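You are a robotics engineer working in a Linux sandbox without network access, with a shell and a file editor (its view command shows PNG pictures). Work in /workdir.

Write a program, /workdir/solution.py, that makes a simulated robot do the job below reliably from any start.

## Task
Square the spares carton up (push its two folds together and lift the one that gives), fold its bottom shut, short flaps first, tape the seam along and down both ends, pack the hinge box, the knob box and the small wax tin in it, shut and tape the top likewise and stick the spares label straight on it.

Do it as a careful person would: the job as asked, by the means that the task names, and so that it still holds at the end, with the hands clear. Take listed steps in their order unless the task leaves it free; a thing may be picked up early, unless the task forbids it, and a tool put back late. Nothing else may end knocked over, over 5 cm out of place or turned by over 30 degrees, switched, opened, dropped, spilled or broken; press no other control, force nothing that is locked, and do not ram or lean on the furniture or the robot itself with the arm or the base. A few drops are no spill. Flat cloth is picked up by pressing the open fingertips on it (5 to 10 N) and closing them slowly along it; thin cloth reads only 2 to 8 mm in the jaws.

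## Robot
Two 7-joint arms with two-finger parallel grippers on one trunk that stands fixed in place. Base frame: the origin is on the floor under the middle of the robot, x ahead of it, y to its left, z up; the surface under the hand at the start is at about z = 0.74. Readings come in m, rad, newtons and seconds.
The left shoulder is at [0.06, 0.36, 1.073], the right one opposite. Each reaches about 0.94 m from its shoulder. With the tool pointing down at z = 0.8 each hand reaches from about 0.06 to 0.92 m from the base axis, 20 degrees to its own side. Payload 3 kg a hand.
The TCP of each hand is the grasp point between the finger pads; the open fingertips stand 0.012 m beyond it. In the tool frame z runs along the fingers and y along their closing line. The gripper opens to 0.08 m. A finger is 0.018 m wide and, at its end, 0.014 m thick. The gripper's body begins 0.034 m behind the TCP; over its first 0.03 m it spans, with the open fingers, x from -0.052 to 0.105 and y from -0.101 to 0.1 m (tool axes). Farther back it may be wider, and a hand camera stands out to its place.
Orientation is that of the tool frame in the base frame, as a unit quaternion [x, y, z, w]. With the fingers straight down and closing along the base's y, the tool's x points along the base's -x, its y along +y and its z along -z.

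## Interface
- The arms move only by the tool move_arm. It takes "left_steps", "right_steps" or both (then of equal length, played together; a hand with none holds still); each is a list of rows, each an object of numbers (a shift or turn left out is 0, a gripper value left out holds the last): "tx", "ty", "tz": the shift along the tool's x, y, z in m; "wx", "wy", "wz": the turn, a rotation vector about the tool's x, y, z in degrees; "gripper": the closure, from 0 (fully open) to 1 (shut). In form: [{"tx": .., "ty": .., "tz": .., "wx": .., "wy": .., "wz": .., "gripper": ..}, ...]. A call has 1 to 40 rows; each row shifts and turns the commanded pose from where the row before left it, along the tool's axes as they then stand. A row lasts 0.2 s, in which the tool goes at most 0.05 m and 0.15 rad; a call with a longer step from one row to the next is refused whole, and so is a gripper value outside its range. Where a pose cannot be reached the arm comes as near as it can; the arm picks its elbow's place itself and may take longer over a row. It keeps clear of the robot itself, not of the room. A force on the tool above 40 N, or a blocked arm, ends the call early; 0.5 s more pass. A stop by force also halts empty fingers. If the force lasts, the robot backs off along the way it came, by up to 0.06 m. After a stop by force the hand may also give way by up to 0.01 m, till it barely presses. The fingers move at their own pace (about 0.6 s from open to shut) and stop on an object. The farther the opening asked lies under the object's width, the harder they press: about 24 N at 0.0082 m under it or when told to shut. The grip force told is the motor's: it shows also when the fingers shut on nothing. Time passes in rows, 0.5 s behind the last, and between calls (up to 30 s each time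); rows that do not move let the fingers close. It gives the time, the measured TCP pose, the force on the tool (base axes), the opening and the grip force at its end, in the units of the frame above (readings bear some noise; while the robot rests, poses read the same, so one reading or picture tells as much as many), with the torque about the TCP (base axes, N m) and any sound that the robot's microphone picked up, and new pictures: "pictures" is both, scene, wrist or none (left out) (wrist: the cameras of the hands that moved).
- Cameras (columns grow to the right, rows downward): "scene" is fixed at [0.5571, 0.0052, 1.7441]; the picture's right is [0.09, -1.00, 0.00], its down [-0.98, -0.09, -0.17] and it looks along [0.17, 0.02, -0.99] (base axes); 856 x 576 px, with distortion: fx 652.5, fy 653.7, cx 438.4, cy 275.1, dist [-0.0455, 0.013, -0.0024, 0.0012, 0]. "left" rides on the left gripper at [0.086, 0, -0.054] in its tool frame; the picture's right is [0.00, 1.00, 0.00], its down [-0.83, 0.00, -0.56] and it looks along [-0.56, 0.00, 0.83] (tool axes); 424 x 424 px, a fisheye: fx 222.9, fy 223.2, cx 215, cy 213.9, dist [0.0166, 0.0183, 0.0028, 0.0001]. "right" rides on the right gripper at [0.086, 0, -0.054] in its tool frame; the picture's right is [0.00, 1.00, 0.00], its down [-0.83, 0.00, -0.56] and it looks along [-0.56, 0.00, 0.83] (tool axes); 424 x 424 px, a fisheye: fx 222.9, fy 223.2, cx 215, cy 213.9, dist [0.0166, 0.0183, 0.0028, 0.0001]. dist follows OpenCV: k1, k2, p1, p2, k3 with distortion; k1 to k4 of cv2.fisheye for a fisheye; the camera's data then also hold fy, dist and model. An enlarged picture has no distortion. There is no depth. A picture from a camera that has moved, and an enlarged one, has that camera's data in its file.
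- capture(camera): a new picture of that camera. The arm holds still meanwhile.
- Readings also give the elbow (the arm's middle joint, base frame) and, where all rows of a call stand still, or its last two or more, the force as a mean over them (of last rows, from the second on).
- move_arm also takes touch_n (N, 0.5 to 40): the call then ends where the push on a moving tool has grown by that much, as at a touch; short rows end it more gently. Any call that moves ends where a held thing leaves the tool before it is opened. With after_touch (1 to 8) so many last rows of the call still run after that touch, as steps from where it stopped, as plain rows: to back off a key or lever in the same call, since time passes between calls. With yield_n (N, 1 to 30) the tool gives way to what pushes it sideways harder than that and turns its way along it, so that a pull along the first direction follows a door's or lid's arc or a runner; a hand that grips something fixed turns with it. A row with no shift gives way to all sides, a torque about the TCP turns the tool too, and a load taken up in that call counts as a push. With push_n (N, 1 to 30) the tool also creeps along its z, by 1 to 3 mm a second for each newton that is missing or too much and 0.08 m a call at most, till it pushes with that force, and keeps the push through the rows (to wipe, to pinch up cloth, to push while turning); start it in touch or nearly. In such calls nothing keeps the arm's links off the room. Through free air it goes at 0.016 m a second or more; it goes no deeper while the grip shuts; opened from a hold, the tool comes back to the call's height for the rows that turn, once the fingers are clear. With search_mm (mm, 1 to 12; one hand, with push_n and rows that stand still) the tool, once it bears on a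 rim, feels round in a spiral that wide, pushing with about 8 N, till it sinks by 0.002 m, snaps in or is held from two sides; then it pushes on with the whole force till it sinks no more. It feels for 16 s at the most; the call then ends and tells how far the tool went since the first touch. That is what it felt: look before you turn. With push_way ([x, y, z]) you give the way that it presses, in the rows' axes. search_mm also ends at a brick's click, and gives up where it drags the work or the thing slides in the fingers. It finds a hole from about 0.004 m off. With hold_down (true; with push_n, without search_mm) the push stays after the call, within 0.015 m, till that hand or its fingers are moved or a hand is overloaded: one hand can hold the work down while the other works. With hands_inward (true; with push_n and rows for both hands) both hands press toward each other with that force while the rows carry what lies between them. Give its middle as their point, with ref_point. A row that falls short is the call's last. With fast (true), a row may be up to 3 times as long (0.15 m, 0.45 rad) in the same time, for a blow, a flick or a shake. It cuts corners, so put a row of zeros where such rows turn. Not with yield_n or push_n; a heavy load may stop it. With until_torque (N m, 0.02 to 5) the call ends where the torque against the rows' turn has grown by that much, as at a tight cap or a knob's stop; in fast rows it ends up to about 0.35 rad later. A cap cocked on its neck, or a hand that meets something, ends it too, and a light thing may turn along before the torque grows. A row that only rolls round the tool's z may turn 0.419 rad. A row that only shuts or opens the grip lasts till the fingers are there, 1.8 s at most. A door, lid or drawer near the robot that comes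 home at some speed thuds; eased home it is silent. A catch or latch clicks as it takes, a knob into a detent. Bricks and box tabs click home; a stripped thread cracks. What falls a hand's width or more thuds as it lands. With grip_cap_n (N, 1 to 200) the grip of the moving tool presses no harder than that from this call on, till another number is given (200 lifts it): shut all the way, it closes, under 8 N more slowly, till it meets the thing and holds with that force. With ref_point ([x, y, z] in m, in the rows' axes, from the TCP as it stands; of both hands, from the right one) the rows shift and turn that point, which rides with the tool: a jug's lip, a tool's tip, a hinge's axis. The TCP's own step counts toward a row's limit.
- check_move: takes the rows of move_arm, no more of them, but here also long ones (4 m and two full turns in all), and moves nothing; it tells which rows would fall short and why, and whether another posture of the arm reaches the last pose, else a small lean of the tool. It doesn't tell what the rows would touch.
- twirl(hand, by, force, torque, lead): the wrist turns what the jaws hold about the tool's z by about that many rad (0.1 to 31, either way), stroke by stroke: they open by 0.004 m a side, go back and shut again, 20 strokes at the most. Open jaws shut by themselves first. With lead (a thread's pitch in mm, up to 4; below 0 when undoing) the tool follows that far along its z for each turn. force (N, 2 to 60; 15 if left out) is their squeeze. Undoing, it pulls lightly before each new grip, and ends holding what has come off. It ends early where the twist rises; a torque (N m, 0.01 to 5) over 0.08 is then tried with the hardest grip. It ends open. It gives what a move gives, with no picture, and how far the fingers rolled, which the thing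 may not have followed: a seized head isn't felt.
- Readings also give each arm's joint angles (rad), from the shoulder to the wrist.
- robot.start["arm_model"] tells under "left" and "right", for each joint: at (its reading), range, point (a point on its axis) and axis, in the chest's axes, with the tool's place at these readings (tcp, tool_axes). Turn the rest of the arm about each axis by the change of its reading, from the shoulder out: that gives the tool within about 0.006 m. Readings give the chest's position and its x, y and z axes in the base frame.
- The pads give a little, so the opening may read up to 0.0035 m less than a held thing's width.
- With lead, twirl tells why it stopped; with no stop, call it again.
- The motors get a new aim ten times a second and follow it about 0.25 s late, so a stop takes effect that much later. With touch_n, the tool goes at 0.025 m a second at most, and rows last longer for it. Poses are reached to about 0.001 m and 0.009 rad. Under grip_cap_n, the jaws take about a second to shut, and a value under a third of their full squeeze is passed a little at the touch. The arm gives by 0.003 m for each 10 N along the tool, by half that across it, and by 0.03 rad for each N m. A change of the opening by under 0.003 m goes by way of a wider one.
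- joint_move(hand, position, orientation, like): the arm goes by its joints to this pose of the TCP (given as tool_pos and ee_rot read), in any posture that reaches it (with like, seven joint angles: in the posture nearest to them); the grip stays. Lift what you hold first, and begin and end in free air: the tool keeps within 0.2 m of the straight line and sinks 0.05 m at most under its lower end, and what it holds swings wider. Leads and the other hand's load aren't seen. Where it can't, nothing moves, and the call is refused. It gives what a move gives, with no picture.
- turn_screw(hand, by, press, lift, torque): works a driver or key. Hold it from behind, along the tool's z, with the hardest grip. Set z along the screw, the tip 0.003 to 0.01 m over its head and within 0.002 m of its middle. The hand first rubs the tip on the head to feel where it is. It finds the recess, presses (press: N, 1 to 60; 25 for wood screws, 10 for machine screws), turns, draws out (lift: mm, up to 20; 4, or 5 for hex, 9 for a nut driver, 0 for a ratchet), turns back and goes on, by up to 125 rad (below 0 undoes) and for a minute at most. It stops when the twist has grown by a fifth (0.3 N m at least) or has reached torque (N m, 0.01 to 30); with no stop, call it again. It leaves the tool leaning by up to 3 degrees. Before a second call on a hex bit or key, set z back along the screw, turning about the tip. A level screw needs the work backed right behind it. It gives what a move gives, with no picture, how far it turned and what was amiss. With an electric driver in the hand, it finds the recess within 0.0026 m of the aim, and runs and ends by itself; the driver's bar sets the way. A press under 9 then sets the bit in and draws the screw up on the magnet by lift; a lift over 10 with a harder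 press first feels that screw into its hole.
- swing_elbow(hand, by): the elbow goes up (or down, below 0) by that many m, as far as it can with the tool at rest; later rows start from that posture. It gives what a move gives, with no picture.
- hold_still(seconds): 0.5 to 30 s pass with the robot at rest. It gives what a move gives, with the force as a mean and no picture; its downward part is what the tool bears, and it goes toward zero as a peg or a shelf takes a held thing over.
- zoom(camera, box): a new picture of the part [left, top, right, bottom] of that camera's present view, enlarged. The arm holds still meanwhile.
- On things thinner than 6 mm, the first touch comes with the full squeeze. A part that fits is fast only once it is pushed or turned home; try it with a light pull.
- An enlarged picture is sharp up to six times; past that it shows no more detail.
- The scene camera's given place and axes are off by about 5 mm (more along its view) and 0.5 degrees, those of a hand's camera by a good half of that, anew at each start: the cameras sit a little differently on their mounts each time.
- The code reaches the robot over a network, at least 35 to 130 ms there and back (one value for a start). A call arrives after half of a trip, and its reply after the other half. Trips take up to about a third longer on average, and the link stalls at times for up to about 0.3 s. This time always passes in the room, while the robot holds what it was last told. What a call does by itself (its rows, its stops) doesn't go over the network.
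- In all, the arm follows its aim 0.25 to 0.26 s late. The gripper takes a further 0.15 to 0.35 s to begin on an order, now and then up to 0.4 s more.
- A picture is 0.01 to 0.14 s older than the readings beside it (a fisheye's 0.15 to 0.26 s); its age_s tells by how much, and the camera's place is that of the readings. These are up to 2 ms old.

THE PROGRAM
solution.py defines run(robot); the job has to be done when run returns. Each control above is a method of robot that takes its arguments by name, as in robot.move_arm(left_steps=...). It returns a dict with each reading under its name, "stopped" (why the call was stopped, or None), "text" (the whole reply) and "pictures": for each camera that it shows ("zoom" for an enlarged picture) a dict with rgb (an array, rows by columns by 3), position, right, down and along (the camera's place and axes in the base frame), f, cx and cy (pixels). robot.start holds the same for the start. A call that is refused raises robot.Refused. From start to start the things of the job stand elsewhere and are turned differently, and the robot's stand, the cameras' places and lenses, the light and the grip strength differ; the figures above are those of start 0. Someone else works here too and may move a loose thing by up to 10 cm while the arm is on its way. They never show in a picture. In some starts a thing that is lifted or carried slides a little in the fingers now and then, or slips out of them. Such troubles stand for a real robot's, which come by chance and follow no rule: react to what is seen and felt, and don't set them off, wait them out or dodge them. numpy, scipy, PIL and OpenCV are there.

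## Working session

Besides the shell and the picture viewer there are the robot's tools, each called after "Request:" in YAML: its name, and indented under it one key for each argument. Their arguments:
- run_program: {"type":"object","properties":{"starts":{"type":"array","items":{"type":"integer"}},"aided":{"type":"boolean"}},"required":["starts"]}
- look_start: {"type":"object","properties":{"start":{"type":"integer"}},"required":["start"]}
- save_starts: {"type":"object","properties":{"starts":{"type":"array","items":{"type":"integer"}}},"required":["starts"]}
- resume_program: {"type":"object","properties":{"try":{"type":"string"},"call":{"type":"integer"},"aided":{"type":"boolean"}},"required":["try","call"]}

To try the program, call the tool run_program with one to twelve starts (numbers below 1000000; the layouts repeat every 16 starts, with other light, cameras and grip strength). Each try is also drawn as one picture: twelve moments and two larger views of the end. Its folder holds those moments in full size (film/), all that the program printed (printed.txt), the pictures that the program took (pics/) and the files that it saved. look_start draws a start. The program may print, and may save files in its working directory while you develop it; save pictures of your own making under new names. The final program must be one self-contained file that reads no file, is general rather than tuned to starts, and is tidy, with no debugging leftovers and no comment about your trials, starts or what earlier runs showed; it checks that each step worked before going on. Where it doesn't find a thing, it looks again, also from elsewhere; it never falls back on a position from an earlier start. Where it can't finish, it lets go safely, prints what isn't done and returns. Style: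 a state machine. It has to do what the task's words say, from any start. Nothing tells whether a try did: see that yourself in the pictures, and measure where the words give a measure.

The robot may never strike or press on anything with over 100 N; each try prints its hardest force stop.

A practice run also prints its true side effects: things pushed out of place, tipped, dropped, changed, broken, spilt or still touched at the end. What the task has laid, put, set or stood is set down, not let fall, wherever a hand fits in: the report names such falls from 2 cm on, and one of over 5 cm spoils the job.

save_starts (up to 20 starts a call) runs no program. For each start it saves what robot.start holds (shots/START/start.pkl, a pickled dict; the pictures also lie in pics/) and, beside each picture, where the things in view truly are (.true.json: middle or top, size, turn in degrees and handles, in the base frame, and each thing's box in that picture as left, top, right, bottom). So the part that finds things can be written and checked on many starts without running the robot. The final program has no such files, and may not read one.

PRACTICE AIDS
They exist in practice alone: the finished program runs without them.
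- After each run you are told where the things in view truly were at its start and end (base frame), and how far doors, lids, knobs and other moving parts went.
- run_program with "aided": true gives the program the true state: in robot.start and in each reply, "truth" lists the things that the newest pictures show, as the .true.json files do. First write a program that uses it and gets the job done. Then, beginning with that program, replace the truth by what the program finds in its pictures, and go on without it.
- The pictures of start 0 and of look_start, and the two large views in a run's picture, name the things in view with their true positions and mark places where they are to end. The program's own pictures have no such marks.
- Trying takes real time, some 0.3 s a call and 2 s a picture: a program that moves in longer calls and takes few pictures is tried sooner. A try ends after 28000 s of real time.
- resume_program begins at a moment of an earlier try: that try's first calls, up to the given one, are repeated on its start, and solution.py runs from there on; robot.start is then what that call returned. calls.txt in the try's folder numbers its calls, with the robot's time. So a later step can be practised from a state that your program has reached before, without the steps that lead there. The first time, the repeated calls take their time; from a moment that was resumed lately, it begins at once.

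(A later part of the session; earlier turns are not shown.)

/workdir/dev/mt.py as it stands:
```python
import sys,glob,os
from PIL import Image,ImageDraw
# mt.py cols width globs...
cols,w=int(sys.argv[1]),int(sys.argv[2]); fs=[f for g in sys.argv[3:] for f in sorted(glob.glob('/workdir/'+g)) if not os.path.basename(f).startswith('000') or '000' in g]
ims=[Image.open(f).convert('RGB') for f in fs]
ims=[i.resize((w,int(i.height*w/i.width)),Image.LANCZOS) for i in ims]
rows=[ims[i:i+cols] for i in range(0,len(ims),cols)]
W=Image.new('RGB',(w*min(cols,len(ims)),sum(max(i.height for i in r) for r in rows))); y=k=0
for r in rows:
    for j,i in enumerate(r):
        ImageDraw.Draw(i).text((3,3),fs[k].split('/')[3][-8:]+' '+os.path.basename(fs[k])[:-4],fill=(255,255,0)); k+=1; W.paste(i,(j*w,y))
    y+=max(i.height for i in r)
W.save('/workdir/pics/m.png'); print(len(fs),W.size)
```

View /workdir/pics/m.png

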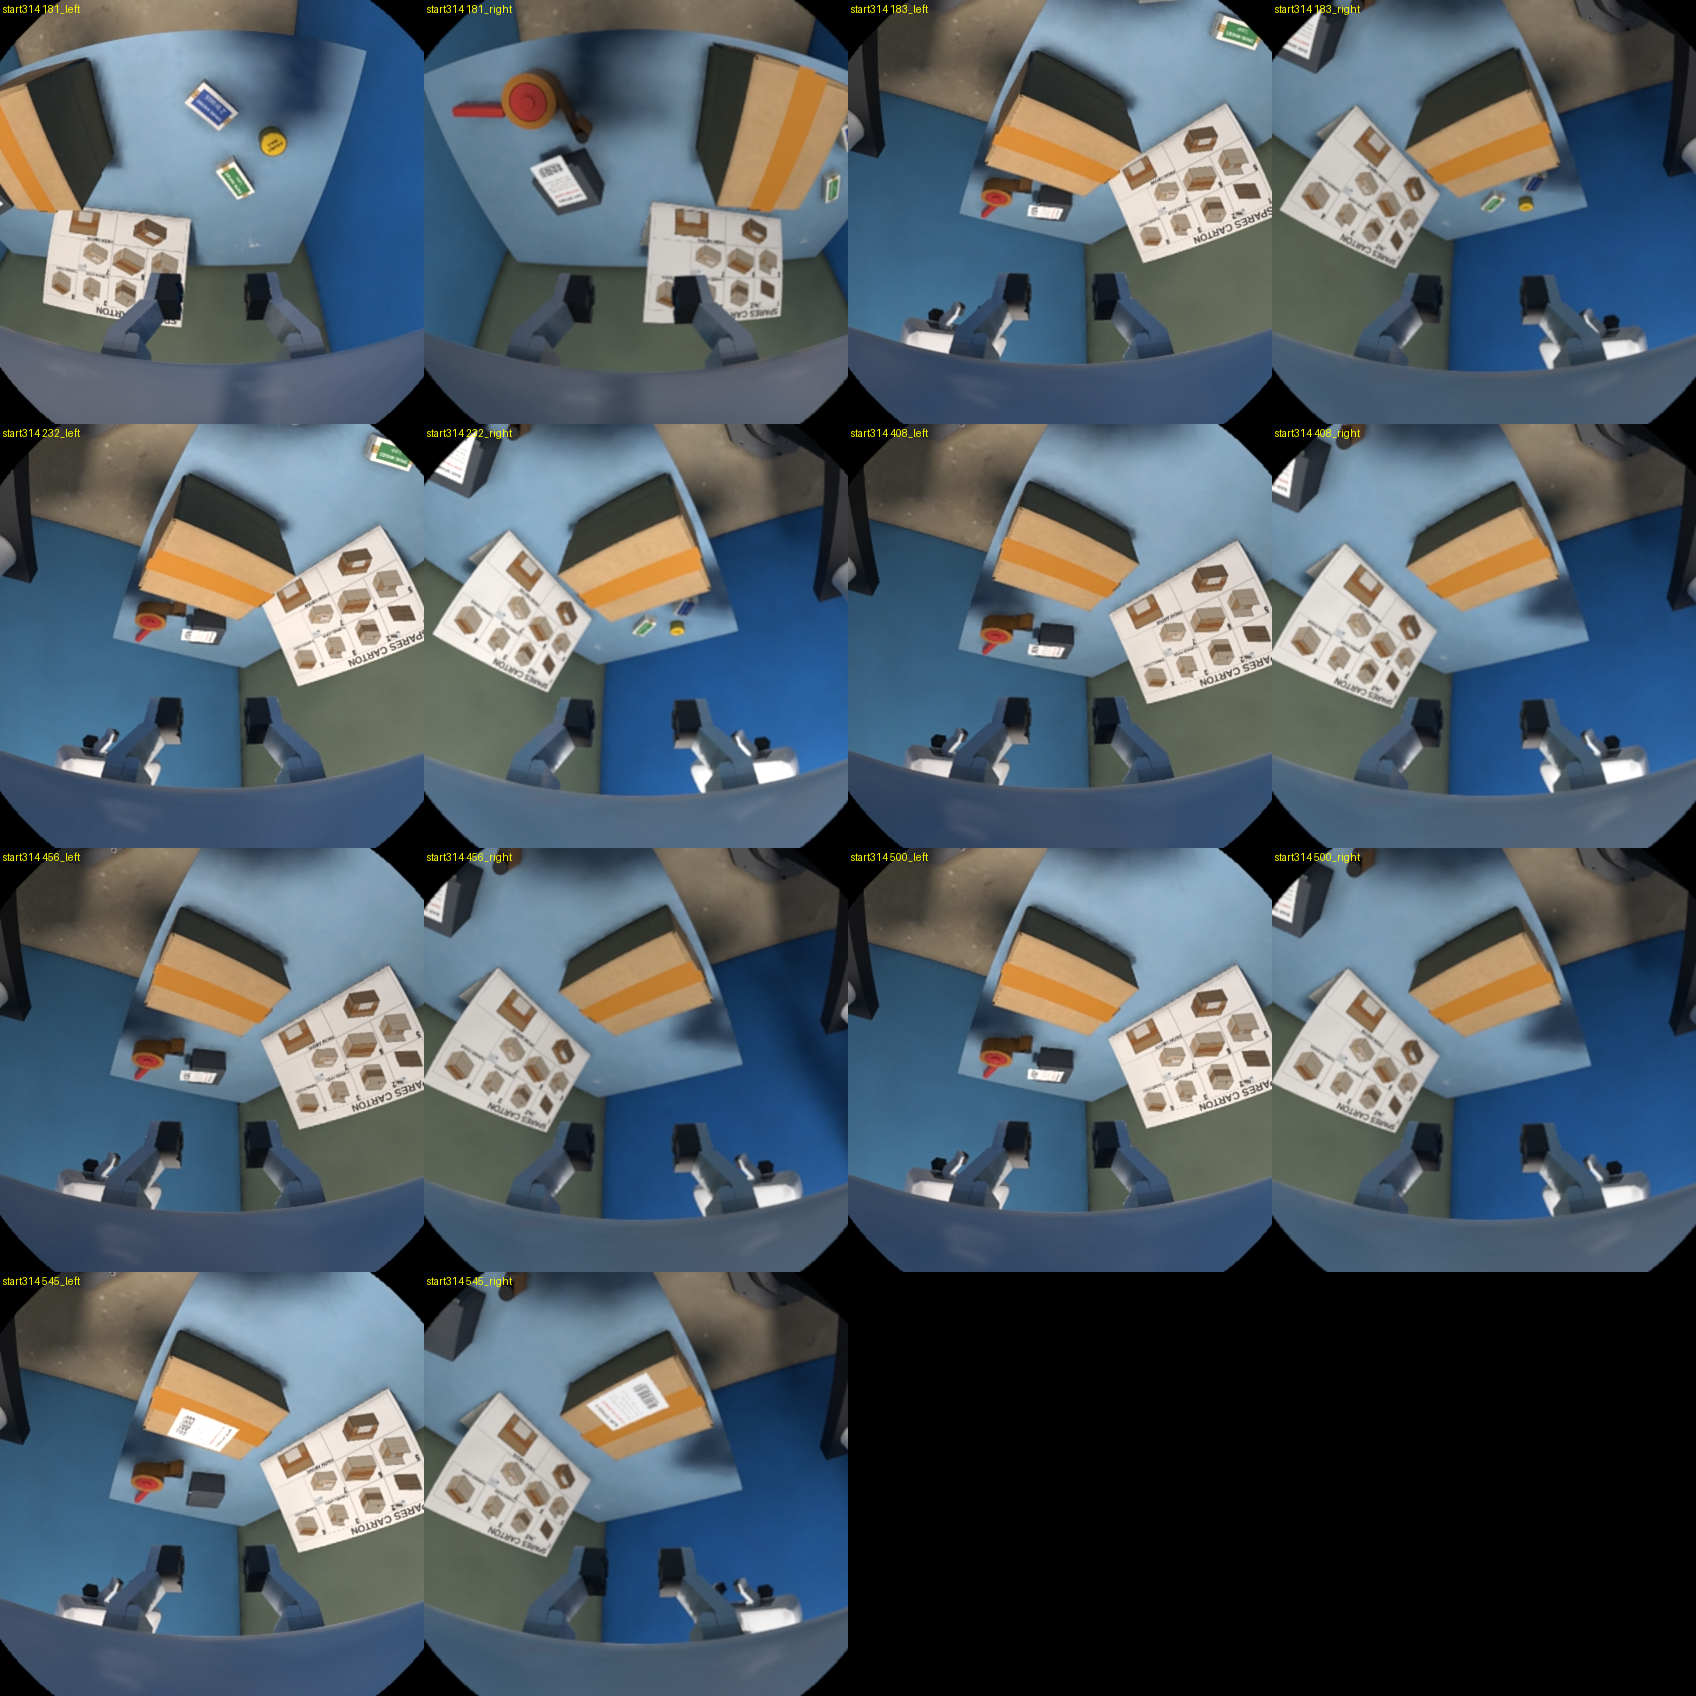

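View /workdir/runs/061_start321/film.png

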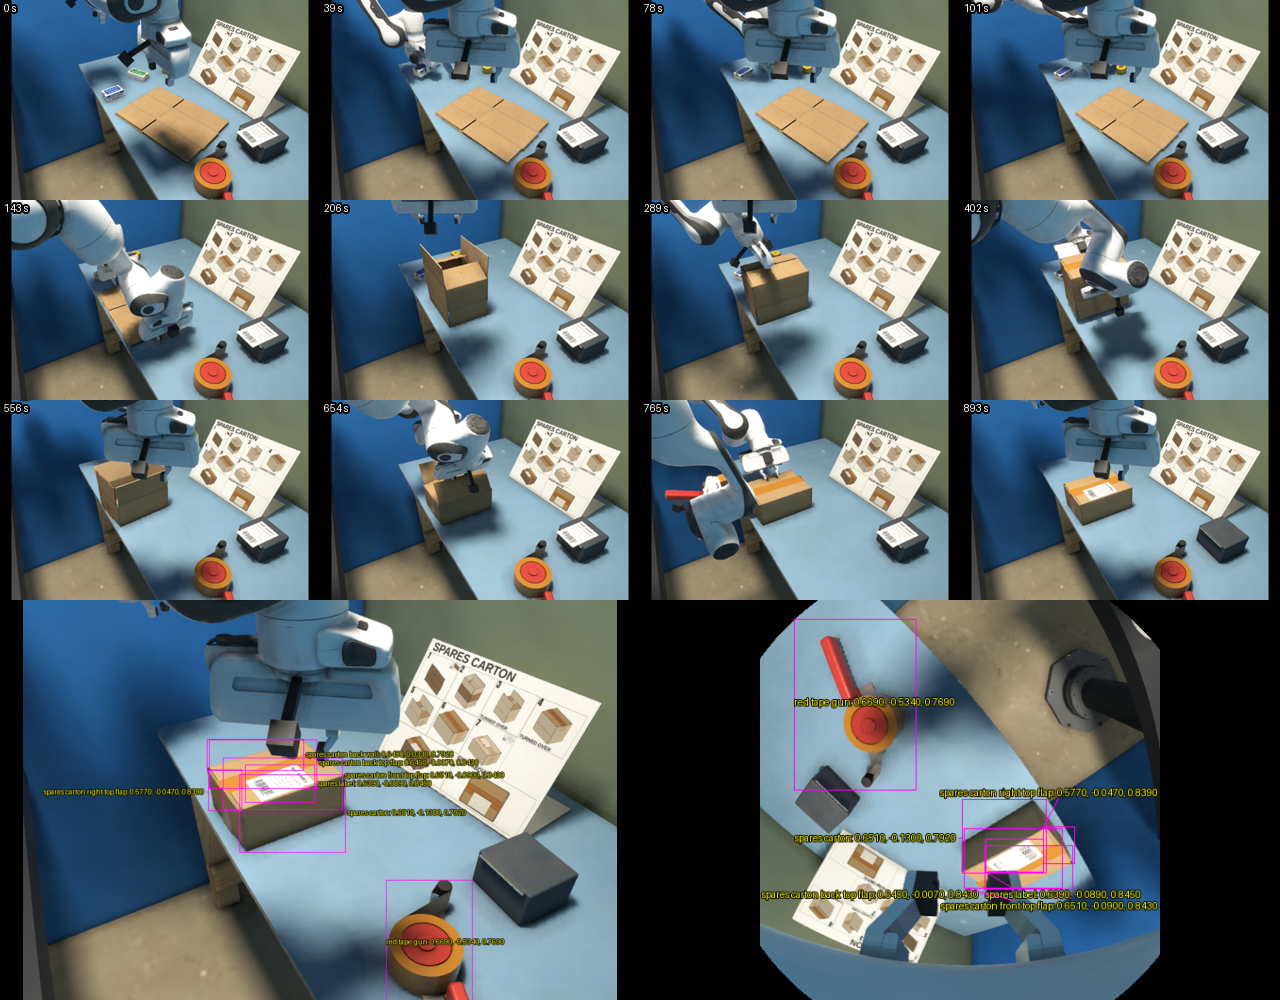

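```bash
cd /workdir && ls runs/061_start321/pics | grep png | tr '\n' ' '; echo; cat dev/x8.py; cat dev/b.py; cat src/p1.py
```

```text
000_left.png 000_right.png 000_scene.png 002_left.png 002_right.png 005_left.png 005_right.png 007_left.png 007_right.png 010_left.png 010_right.png 013_left.png 013_right.png 017_left.png 034_left.png 050_left.png 058_left.png 063_left.png 078_left.png 078_right.png 087_left.png 087_right.png 103_left.png 103_right.png 114_left.png 114_right.png 122_left.png 122_right.png 131_left.png 131_right.png 138_left.png 138_right.png 148_left.png 148_right.png 158_left.png 158_right.png 168_right.png 177_right.png 206_left.png 206_right.png 216_left.png 216_right.png 218_left.png 218_right.png 233_left.png 233_right.png 238_left.png 238_right.png 241_left.png 253_left.png 264_left.png 266_left.png 266_right.png 269_left.png 281_left.png 283_left.png 283_right.png 287_left.png 299_left.png 302_left.png 302_right.png 310_left.png 310_right.png 317_left.png 317_right.png 325_left.png 325_right.png 335_left.png 335_right.png 343_left.png 343_right.png 353_right.png 361_right.png 388_left.png 388_right.png 395_right.png 404_right.png 436_left.png 436_right.png 


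_ct = Job.check_tape
def _check(s):
    nxt = _ct(s)
    a, c = s.arms, s.carton
    h = "right" if c.y < 0.01 else "left"; sd = SIDE[h]; top = TABLE + c.top; ims = []
    s.stand_by(*SIDE)
    for p in (pose([c.x + 0.13, c.y + sd * 0.04, top + 0.07], rot(Y, -10) @ down(-150 * sd)),
              gaze([c.x - 0.11, c.y, top - 0.03], -15 * sd, 30, 0.25)):
        with suppress(Setback):
            a.move(**{h: [aloft(a.at(h), top + 0.14), aloft(p, top + 0.14), p]})
        a.rest(h, pictures="wrist"); ims.append(a.reply["pictures"][h]["rgb"])
    cv2.imwrite(f"ends_{s.face}.png", np.hstack(ims)[:, :, ::-1])
    s.stand_by(h)
    return nxt
_check.__name__ = "check_tape"
def _maybe(s):
    return _check(s) if getattr(s, "weak", 0) > 0.3 else _ct(s)
_maybe.__name__ = "check_tape"
_Dev.check_tape = _maybe
def _weakness(s):
    s.weak = float(Job.weakness(s)); return s.weak
_Dev.weakness = _weakness
# b.py [final | RUN:CALL[:state] ...] [stop=STATE,..] [peek=STATE,..] [extra=file] : build solution.py
import sys,glob,subprocess,ast,re
a=[x for x in sys.argv[1:] if '=' not in x]; o=dict(x.split('=') for x in sys.argv[1:] if '=' in x)
s=''.join(open(f'/workdir/src/p{i}.py').read()+('\n' if i<3 else '') for i in (1,2,3))
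if a[:1]!=['final']:
    h=open('/workdir/dev/harness.py').read(); R=[]
    for spec in a:
        run,call,*st=spec.split(':')
        rows=[ast.literal_eval(l) for l in open(f'/workdir/runs/{run}/states.txt')]
        r=list([r for r in rows if r[0]==int(call)][-1])
        if st: r[1]=st[0]
        t=float(re.search(rf'after call {call} t(\d+)',open(f'/workdir/runs/{run}/log.txt').read())[1])
        R.append((t,tuple(r))); print('resume',run,r[:2],t)
    h=h.replace('_RESUMES = []','_RESUMES = '+repr(R))
    for k in ('stop','peek','quit'):
        if k in o: h=h.replace(f'_{k.upper()} = ()',f'_{k.upper()} = {o[k].split(",")!r}')
    if 'extra' in o: h+=open('/workdir/dev/'+o['extra']).read()
    s+=h
open('/workdir/solution.py','w').write(s); subprocess.run(['python3','/workdir/dev/chk.py'])
"""Erects, tapes, packs, shuts and labels the spares carton.

The file has four parts: poses, the arms, sight (outlines of simple solids are fitted to the pictures of
the two hand cameras) and the job itself, a state machine. Lengths are in metres and angles in degrees.
"""
from collections import Counter
from contextlib import suppress
from dataclasses import dataclass, replace
from functools import partial
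from itertools import product

import cv2
import numpy as np
from scipy.spatial.transform import Rotation

X, Y, Z = np.eye(3)
SIDE = {"left": 1, "right": -1}
TABLE = 0.74

# The hand, in its tool frame.
OPEN = 0.08
FINGERTIP = 0.012
FINGER_HALF_WIDTH = 0.009
FINGER_THICKNESS = 0.014
CAMERA = np.array([0.086, 0.0, -0.054])
GIVE = 0.0005  # metres by which the arm gives way for each newton


class Setback(Exception):
    """A step did not turn out as it should."""


# ---------------------------------------------------------------------------------------------- poses

def sin(degrees):
    return np.sin(np.radians(degrees))


def cos(degrees):
    return np.cos(np.radians(degrees))


def wrap(degrees, period=360):
    return (degrees + period / 2) % period - period / 2


def unit(vector):
    return np.asarray(vector, float) / np.linalg.norm(vector)


def heading(vector):
    return np.degrees(np.arctan2(vector[1], vector[0]))


def rot(axis, degrees):
    return Rotation.from_rotvec(unit(axis) * np.radians(degrees)).as_matrix()


def pose(position, rotation=np.eye(3)):
    matrix = np.eye(4)
    matrix[:3, :3], matrix[:3, 3] = rotation, position
    return matrix


def standing(x, y, yaw, z=TABLE):
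    """The frame of a thing that stands level."""
    return pose([x, y, z], rot(Z, yaw))


def axes(z, x):
    """The rotation with this z axis whose x axis lies as near as it can to the one given."""
    y = unit(np.cross(z, x))
    return np.column_stack([np.cross(y, unit(z)), y, unit(z)])


def down(yaw):
    """Fingers straight down; at yaw 0 the hand's camera is on the robot's side."""
    return rot(Z, yaw) @ axes(-Z, -X)


def carry(frame, points):
    """Points given in a frame, in the axes that the frame is given in."""
    return np.asarray(points, float) @ frame[:3, :3].T + frame[:3, 3]


def shifted(frame, by):
    return pose(frame[:3, 3] + by, frame[:3, :3])


def raised(frame, by):
    return shifted(frame, by * Z)


def backed(frame, by):
    """A hand pose drawn back along the fingers."""
    return shifted(frame, -by * frame[:3, 2])


def touching(point, rotation, across=0.0, along=0.0):
    """The hand pose that puts a spot on the fingers' ends (its tool x and y) at a point."""
    return pose(np.asarray(point) - rotation @ [across, along, FINGERTIP], rotation)


def between(start, end):
    """Shift and rotation vector (rad) from one pose to another, in the first one's axes."""
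    step = np.linalg.inv(start) @ end
    return step[:3, 3], Rotation.from_matrix(step[:3, :3]).as_rotvec()


def blend(start, end, share):
    shift, turn = between(start, end)
    return start @ pose(share * shift, Rotation.from_rotvec(share * turn).as_matrix())


# ----------------------------------------------------------------------------------------------- arms

class Arms:
    """Moves the hands through poses given in the base frame and keeps the newest readings."""

    def __init__(self, robot):
        self.robot = robot
        self.reply = robot.start
        self.aim = {hand: self.at(hand) for hand in SIDE}
        self.load = {hand: 0.0 for hand in SIDE}
        self.sounds = ""

    def at(self, hand):
        return pose(self.reply[f"{hand}_tool_pos"], Rotation.from_quat(self.reply[f"{hand}_ee_rot"]).as_matrix())

    def force(self, hand):
        """What pushes on the hand, apart from the weight of its load."""
        return np.array(self.reply[f"{hand}_ft_force"]) + self.load[hand] * Z

    def width(self, hand):
        return self.reply[f"{hand}_grip_width"]

    def shoulder(self, hand):
        return np.array(self.reply["chest position"]) + [0.06, 0.36 * SIDE[hand], 0]

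    def wrist(self, hand, target):
        """Where the wrist is for a hand pose, from the shoulder."""
        return backed(target, 0.21)[:3, 3] - self.shoulder(hand)

    def twist(self, hand, target):
        """How far the last joint is turned for a pose with the fingers roughly down, outward being positive."""
        return wrap(SIDE[hand] * (heading(-target[:3, 0]) - heading(self.wrist(hand, target))) + 45) - 45

    def slack(self, hand, target):
        """By how much the arm is longer than a pose needs."""
        wrist = self.wrist(hand, target)
        axial = wrist @ target[:3, 2]
        radial = np.linalg.norm(wrist - axial * target[:3, 2])
        return 0.705 - np.hypot(axial, radial - 0.088)

    def reaches(self, hand, target, spare=0.0):
        """Whether the arm is long enough for a pose and its last joint turns far enough."""
        return self.slack(hand, target) > spare and -200 < self.twist(hand, target) < 105

    def drawn_in(self, hand, target):
        """A pose, brought nearer to the shoulder if the arm is too short for it."""
        return shifted(target, 1.5 * min(self.slack(hand, target) - 0.01, 0) * unit(self.wrist(hand, target) * (X + Y)))

    def wound(self, hand, way):
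        """A way from the hand's aim, with half-way poses where the short way round would pass the wrist's stop."""
        poses = []
        for start, end in zip([self.aim[hand], *way], way):
            first, last = (heading(self.wrist(hand, at)) + SIDE[hand] * self.twist(hand, at) for at in (start, end))
            if abs(last - first) > 150 and max(start[2, 2], end[2, 2]) < -0.45:
                poses.append(pose(blend(start, end, 0.4)[:3, 3], down((first + last) / 2)))
            poses.append(end)
        return poses

    def move(self, left=None, right=None, step=0.04, turn=0.13, width=None, **options):
        """Takes one hand or both through poses, by at most `step` m and `turn` rad a row.

        Returns whether a touch (option touch_n) ended the move. Any other stop is a setback.
        """
        ways = {hand: way for hand, way in (("left", left), ("right", right)) if way is not None}
        widths = width if isinstance(width, dict) else {hand: width for hand in ways}
        for hand, way in ways.items():
            if np.linalg.norm(self.force(hand)) < 1.6:
                self.aim[hand] = self.at(hand)
            ways[hand] = self.wound(hand, [way] if isinstance(way, np.ndarray) else list(way))
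        rows = self.rows(ways, step, turn)
        for first in range(0, len(rows), 40):
            steps = {f"{hand}_steps": [] for hand in ways}
            for row, hand in product(rows[first:first + 40], ways):
                shift, spin = between(self.aim[hand], row[hand])
                values = map(float, [*shift, *np.degrees(spin)])
                steps[f"{hand}_steps"].append(dict(zip(("tx", "ty", "tz", "wx", "wy", "wz"), values)))
                self.aim[hand] = row[hand]
            for hand in ways:
                if widths.get(hand) is not None:
                    steps[f"{hand}_steps"][0]["gripper"] = self.closure(widths[hand])
            if self.play(steps, options):
                return True
            self.check_arrival(ways)
        return False

    def rows(self, ways, step, turn):
        """Cuts the hands' ways into rows that keep in time with each other and begin and end gently."""
        legs = max(map(len, ways.values()))
        ways = {hand: [self.aim[hand]] + way + way[-1:] * (legs - len(way)) for hand, way in ways.items()}
        lengths = [max(np.linalg.norm(part) / most + 1e-6 for way in ways.values()
                       for part, most in zip(between(way[leg], way[leg + 1]), (step, turn))) for leg in range(legs)]
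        total = sum(lengths)
        pace = [0.6] + [1.0] * int(np.ceil(max(total - 1.3, 0))) + [0.5, 0.2] if total > 0.3 else [1.0]
        progress = np.interp(np.cumsum(pace) / sum(pace) * total, np.cumsum([0] + lengths), range(legs + 1))
        return [{hand: blend(way[leg], way[leg + 1], reached - leg) for hand, way in ways.items()}
                for reached in progress for leg in [min(int(reached), legs - 1)]]

    def play(self, steps, options):
        """Sends rows to the robot and notes what it heard. Returns whether a wanted touch ended them."""
        self.reply = self.robot.move_arm(**steps, **options)
        self.sounds += str(self.reply.get("heard") or "")
        stopped = self.reply["stopped"]
        if stopped:
            self.aim = {hand: self.at(hand) for hand in SIDE}
            if "touch_n" not in options or "as much as" not in stopped:
                raise Setback(f"the arm {stopped}")
        return bool(stopped)

    def check_arrival(self, hands):
        """Takes a small miss into the hand's aim; a large one is a setback."""
        for hand in hands:
            shift, turn = map(np.linalg.norm, between(self.at(hand), self.aim[hand]))
            shift -= 0.0008 * np.linalg.norm(self.force(hand))
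            if shift > 0.006 or turn > 0.07:
                self.aim[hand] = self.at(hand)
            if shift > 0.025 or turn > 0.25:
                raise Setback(f"the {hand} hand fell short of its aim")

    @staticmethod
    def closure(width):
        return float(np.clip(1 - width / OPEN, 0, 1))

    def grip(self, hand, width, newtons=200):
        """Sends the fingers to an opening, with so much squeeze at most, and returns the one that they reach."""
        self.play({f"{hand}_steps": [{"gripper": self.closure(width)}]}, {"grip_cap_n": newtons})
        return self.width(hand)

    def rest(self, *hands, **options):
        """Holds still for a steady reading."""
        self.play({f"{hand}_steps": [{}, {}] for hand in hands}, options)

    def lift_elbow(self, hand):
        """Over many moves the elbow creeps out toward the side wall; in free air, this brings it back on top."""
        joints = list(self.reply[f"{hand}_joint angles"])
        if abs(joints[2]) > 0.25:
            joints[0], joints[2] = joints[0] + joints[2] * np.cos(joints[1]), 0.0
            self.reply = self.robot.joint_move(hand=hand, position=list(self.reply[f"{hand}_tool_pos"]),
                                               orientation=list(self.reply[f"{hand}_ee_rot"]), like=joints)
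            self.aim[hand] = self.at(hand)

    def feel(self, hand, target, newtons):
        """Moves toward a pose till the hand touches something, which has to be felt twice in one place to count."""
        touched = None
        for _ in range(6):
            if not self.move(**{hand: target}, touch_n=newtons):
                return False
            before, touched = touched, self.at(hand)[:3, 3]
            if before is not None and np.linalg.norm(touched - before) < 0.004:
                break
        return True

    def push(self, hand, direction, newtons, seconds=1.5, **options):
        """Creeps along a direction till the hand bears on something with this force."""
        way = [float(part) for part in self.aim[hand][:3, :3].T @ direction]
        self.play({f"{hand}_steps": [{}] * round(seconds / 0.2)}, dict(options, push_n=newtons, push_way=way))
        self.aim[hand] = shifted(self.at(hand), GIVE * newtons * direction)


def gaze(target, yaw, tilt, distance):
    """The hand pose whose camera has `target` in the middle of what the fingers leave free."""
    rotation = rot(Z, yaw) @ rot(Y, -tilt) @ down(0)
    return pose(np.asarray(target) - rotation @ (CAMERA + distance * np.array([-sin(14), 0, cos(14)])), rotation)
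```

```bash
cd /workdir && awk '$2>370 && $2<470' runs/061_start321/calls.txt | tr '\n' ';'; echo; awk '$2>330 && $2<440' runs/061_start312/calls.txt | tr '\n' ';'; echo; cat runs/061_start321/pics/206_left.json | head -c 600; python3 dev/mt.py 3 560 'runs/061_start321/film/07_*.png' 'runs/061_start321/pics/206_*.png' 'runs/061_start321/pics/216_left.png' 'runs/061_start321/pics/218_*.png'; sed -n 76,90p src/p3.py; cat dev/harness.py
```

```text
159 370.7 s move_arm;160 376.5 s move_arm;161 381.2 s move_arm;162 383.1 s move_arm;163 384.0 s move_arm;164 385.0 s move_arm;165 386.7 s move_arm;166 391.0 s move_arm;167 391.9 s move_arm;168 393.9 s joint_move;169 398.2 s move_arm;170 400.4 s move_arm;171 401.9 s move_arm;172 404.3 s move_arm;173 406.6 s move_arm;174 407.5 s move_arm;175 412.2 s move_arm;176 413.2 s move_arm;177 415.7 s move_arm;178 416.7 s move_arm;179 418.6 s joint_move;180 420.1 s joint_move;181 424.3 s move_arm;182 426.3 s move_arm;183 427.8 s move_arm;184 430.4 s move_arm;185 436.5 s move_arm;186 438.6 s move_arm;187 440.5 s move_arm;188 442.3 s move_arm;189 445.6 s move_arm;190 450.4 s move_arm;191 451.3 s move_arm;192 454.0 s move_arm;193 456.3 s move_arm;194 458.1 s move_arm;195 460.8 s move_arm;196 462.0 s move_arm;197 464.1 s move_arm;198 467.2 s move_arm;199 468.2 s move_arm;200 469.7 s move_arm;
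134 335.8 s move_arm;135 338.0 s move_arm;136 339.1 s move_arm;137 340.3 s move_arm;138 342.2 s move_arm;139 346.6 s move_arm;140 347.6 s move_arm;141 349.5 s joint_move;142 353.7 s move_arm;143 355.7 s move_arm;144 357.3 s move_arm;145 360.0 s move_arm;146 366.2 s move_arm;147 368.2 s move_arm;148 370.4 s move_arm;149 372.2 s move_arm;150 375.7 s move_arm;151 380.5 s move_arm;152 381.5 s move_arm;153 384.3 s move_arm;154 386.7 s move_arm;155 388.6 s move_arm;156 391.4 s move_arm;157 392.4 s move_arm;158 393.7 s joint_move;159 395.9 s move_arm;160 399.7 s move_arm;161 400.7 s move_arm;162 402.4 s move_arm;163 405.2 s move_arm;164 406.9 s move_arm;165 408.9 s move_arm;166 414.7 s move_arm;167 421.5 s move_arm;168 422.7 s move_arm;169 423.9 s move_arm;170 426.4 s move_arm;171 427.2 s move_arm;172 428.2 s move_arm;173 430.9 s move_arm;174 432.9 s move_arm;175 433.7 s move_arm;176 435.2 s move_arm;177 436.6 s move_arm;178 438.0 s move_arm;179 439.2 s move_arm;
{"position": [0.5023, 0.1994, 1.184], "right": [0.8671, 0.498, -0.003], "down": [0.2426, -0.417, 0.8759], "along": [0.435, -0.7603, -0.4825], "f": 222.9, "cx": 215.0, "cy": 213.9, "fy": 223.2, "dist": [0.0166, 0.0183, 0.0028, 0.0001], "model": "fisheye", "age_s": 0.214}6 (1680, 1120)
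    return carton.frame @ pose([x, y, carton.top + height] - rotation @ GUN_ROLLER, rotation) @ grasp


def on_long_walls(carton, height, roll, slope, gap):
    """Both open hands, pointing at each other, with their fingers' ends on the two long walls."""
    reach = HALF_WIDTH + BOARD + gap + FINGER_HALF_WIDTH * abs(sin(slope))
    height += FINGER_HALF_WIDTH * (1 - cos(slope))
    return tuple(carton.frame @ touching([0, side * reach, height],
                                         rot(Y, roll) @ rot(X, side * slope) @ axes(-side * Y, Z)) for side in (1, -1))


def in_carton(carton, x, height, roll):
    """The hand, which only just fits, inside the carton; a roll swings its fingers toward the near end."""
    return carton.frame @ pose([x - 0.068 * sin(roll), -0.025, height], rot(Y, roll) @ down(-90))



# ---- development harness
import pickle as _pk, base64 as _b64
_RESUMES = []
_STOP = ()
_PEEK = ()
_QUIT = ()
_log = open("log.txt", "w", buffering=1)
np.set_printoptions(precision=3, suppress=True, linewidth=200)
_THINGS = {t.name: t for t in (*ITEMS, GUN, LABEL, FLAT)}


def _brief(ts):
    T = {t["name"].replace("spares carton ", ""): t for t in ts}
    o = ""
    if "inside" in T: o += f"in{np.array(T['inside']['top'])} y{T['inside']['yaw']:.0f}"
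    for k, t in T.items():
        if "now" in t and (abs(t["now"]) > 3.5 or "wall" in k) and k not in ("back wall", "right wall"): o += f" {''.join(w[0] for w in k.split())}{t['now']:.0f}"
    for k in _WATCH:
        if k in T: o += f" {k[-4:]}{np.array(T[k]['centre'])} y{T[k]['yaw']:.0f} t{T[k]['tilt']}"
    return o


_WATCH = []


class _Proxy:
    state = None

    def __init__(s, robot):
        s.r, s.start, s.Refused, s.n, s.last, s.truth, s.joints = robot, robot.start, robot.Refused, 0, robot.start, [], []

    def __getattr__(s, name):
        def call(**kw):
            import sys
            f, chain = sys._getframe(1), []
            while f and f.f_code.co_name != "step":
                if f.f_code.co_name not in ("play", "move", "both"): chain.append(f"{f.f_code.co_name}:{f.f_lineno}")
                f = f.f_back
            s.n += 1
            peek = name == 'move_arm' and s.state in _PEEK and 'pictures' not in kw
            if peek: kw['pictures'] = 'scene'
            r = s.last = getattr(s.r, name)(**kw)
            o = f"  {s.n} t{r['time']:.0f} {'<'.join(chain[:3])}"
            for h in SIDE:
                if h + "_steps" in kw:
                    o += f" {h[0].upper()}{np.array(r[h + '_tool_pos'])} f{np.round(r[h + '_ft_force'], 1)} w{r[h + '_grip_width'] * 1000:.1f}"
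            for h in SIDE:
                if len(kw.get(h + "_steps", [])) == 1 and r[h + "_grip_force"] > 5: o += f" g{r[h + '_grip_force']:.0f}"
            if name == "joint_move": o += f" JM {np.round(kw['like'], 1)} -> {np.round(r[kw['hand'] + '_joint angles'], 1)}"
            if r.get("heard"): o += " HEARD " + str(r["heard"])[:60]
            if r["stopped"]: o += " TOUCH" + r["stopped"][14:18] if "as much" in r["stopped"] else " STOP " + r["stopped"][11:100]
            for k in r:
                if k not in s.start and k not in ("heard", "stopped", "text", "pictures", "truth") and not any(w in k for w in ("mean", "allow", "stops so", "stopped in")): o += f" [{k[:90]}: {str(r[k])[:40]}]"
            s.joints.append((s.n, r["time"], {k: r[k] for k in r if "joint angles" in k or "elbow" in k or "tool_pos" in k or "ee_rot" in k or "moment" in k}))
            _pk.dump(s.joints, open("joints.pkl", "wb"))
            if kw.get("pictures") and r.get("truth"):
                s.truth.append((s.n, r["truth"])); _pk.dump(s.truth, open("truth.pkl", "wb"))
            print(o, file=_log)
            if peek: print('    T ' + _brief(r.get('truth') or []), file=_log)
            return r
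        return call


def _enc(v):
    if isinstance(v, Thing): return ("T", v.name)
    if isinstance(v, Carton): return ("C", v.posture, [float(x) for x in v.numbers()])
    if isinstance(v, dict): return ("D", [(_enc(k), _enc(x)) for k, x in v.items()])
    if isinstance(v, np.ndarray): return ("A", v.tolist())
    if isinstance(v, (list, tuple)): return ("L" if isinstance(v, list) else "U", [_enc(x) for x in v])
    return ("V", float(v) if isinstance(v, np.floating) else v)


def _dec(v):
    k = v[0]
    if k == "T": return _THINGS[v[1]]
    if k == "C": return Carton(v[1], 0, 0, 0).adjusted(v[2])
    if k == "D": return {_dec(a): _dec(b) for a, b in v[1]}
    if k == "A": return np.array(v[1])
    if k in "LU": return (list if k == "L" else tuple)(_dec(x) for x in v[1])
    return v[1]


_fit = fit
def fit(views, colour, model, guess, *a, **k):
    n, sc = _fit(views, colour, model, guess, *a, **k)
    if sc > 0.45: print(f"    fit {colour} {n[:8]} score {sc:.2f} from {np.array(guess[:3])}", file=_log)
    return n, sc


class _Dev(Job):
    begun = False

    def step(s, state):
        p = s.arms.robot
        name = state.__name__
        if (name in _STOP and s.begun) or getattr(p, "quit_now", None) is True: return None
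        s.begun = name != 'survey' or s.begun
        p.state = name
        print(f"STATE {name} after call {p.n} t{p.last['time']:.0f} {s.carton.posture if s.carton else ''}", file=_log)
        d = {k: v for k, v in s.__dict__.items() if k not in ("arms", "begun", "visits", "setbacks") and not callable(v)}
        with open("states.txt", "a") as f: print(repr((p.n, name, _enc(d), _enc(s.arms.aim), _enc(s.arms.load))), file=f)
        def logged():
            try:
                return state()
            except Exception as e:
                print(f"SETBACK {name}: {e!r}", file=_log)
                if any(name.startswith(q) for q in _QUIT): p.quit_now = True
                raise
        logged.__name__ = name
        return Job.step(s, logged)

    def look_inside(s):
        seen = Job.look_inside(s)
        T = {t["name"]: t for t in s.arms.reply.get("truth") or []}
        print("    INSIDE", {k.name[-9:]: round(v * 1000) for k, v in seen.items()}, "truth",
              {k[-9:]: (np.round(carry(np.linalg.inv(s.carton.frame), t["centre"]) * 1000).astype(int).tolist(), t["tilt"]) for k, t in T.items() if k in ("hinge box", "knob box", "small wax tin") and s.carton.is_under(t["centre"])}, file=_log)
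        return seen


def run(robot):
    p = _Proxy(robot)
    job = _Dev(p)
    if _RESUMES:
        def far(e):
            aim = _dec(e[1][3])
            return sum(np.linalg.norm(aim[h][:3, 3] - robot.start[h + "_tool_pos"]) for h in SIDE) + 0.001 * abs(e[0] - robot.start["time"])
        p.n, name, d, aim, load = min(_RESUMES, key=far)[1]
        job.__dict__.update(_dec(d)); job.arms.aim, job.arms.load = _dec(aim), _dec(load)
        first = getattr(job, name)
        def survey():
            del job.survey
            return first
        job.survey = survey
    job.run()
```

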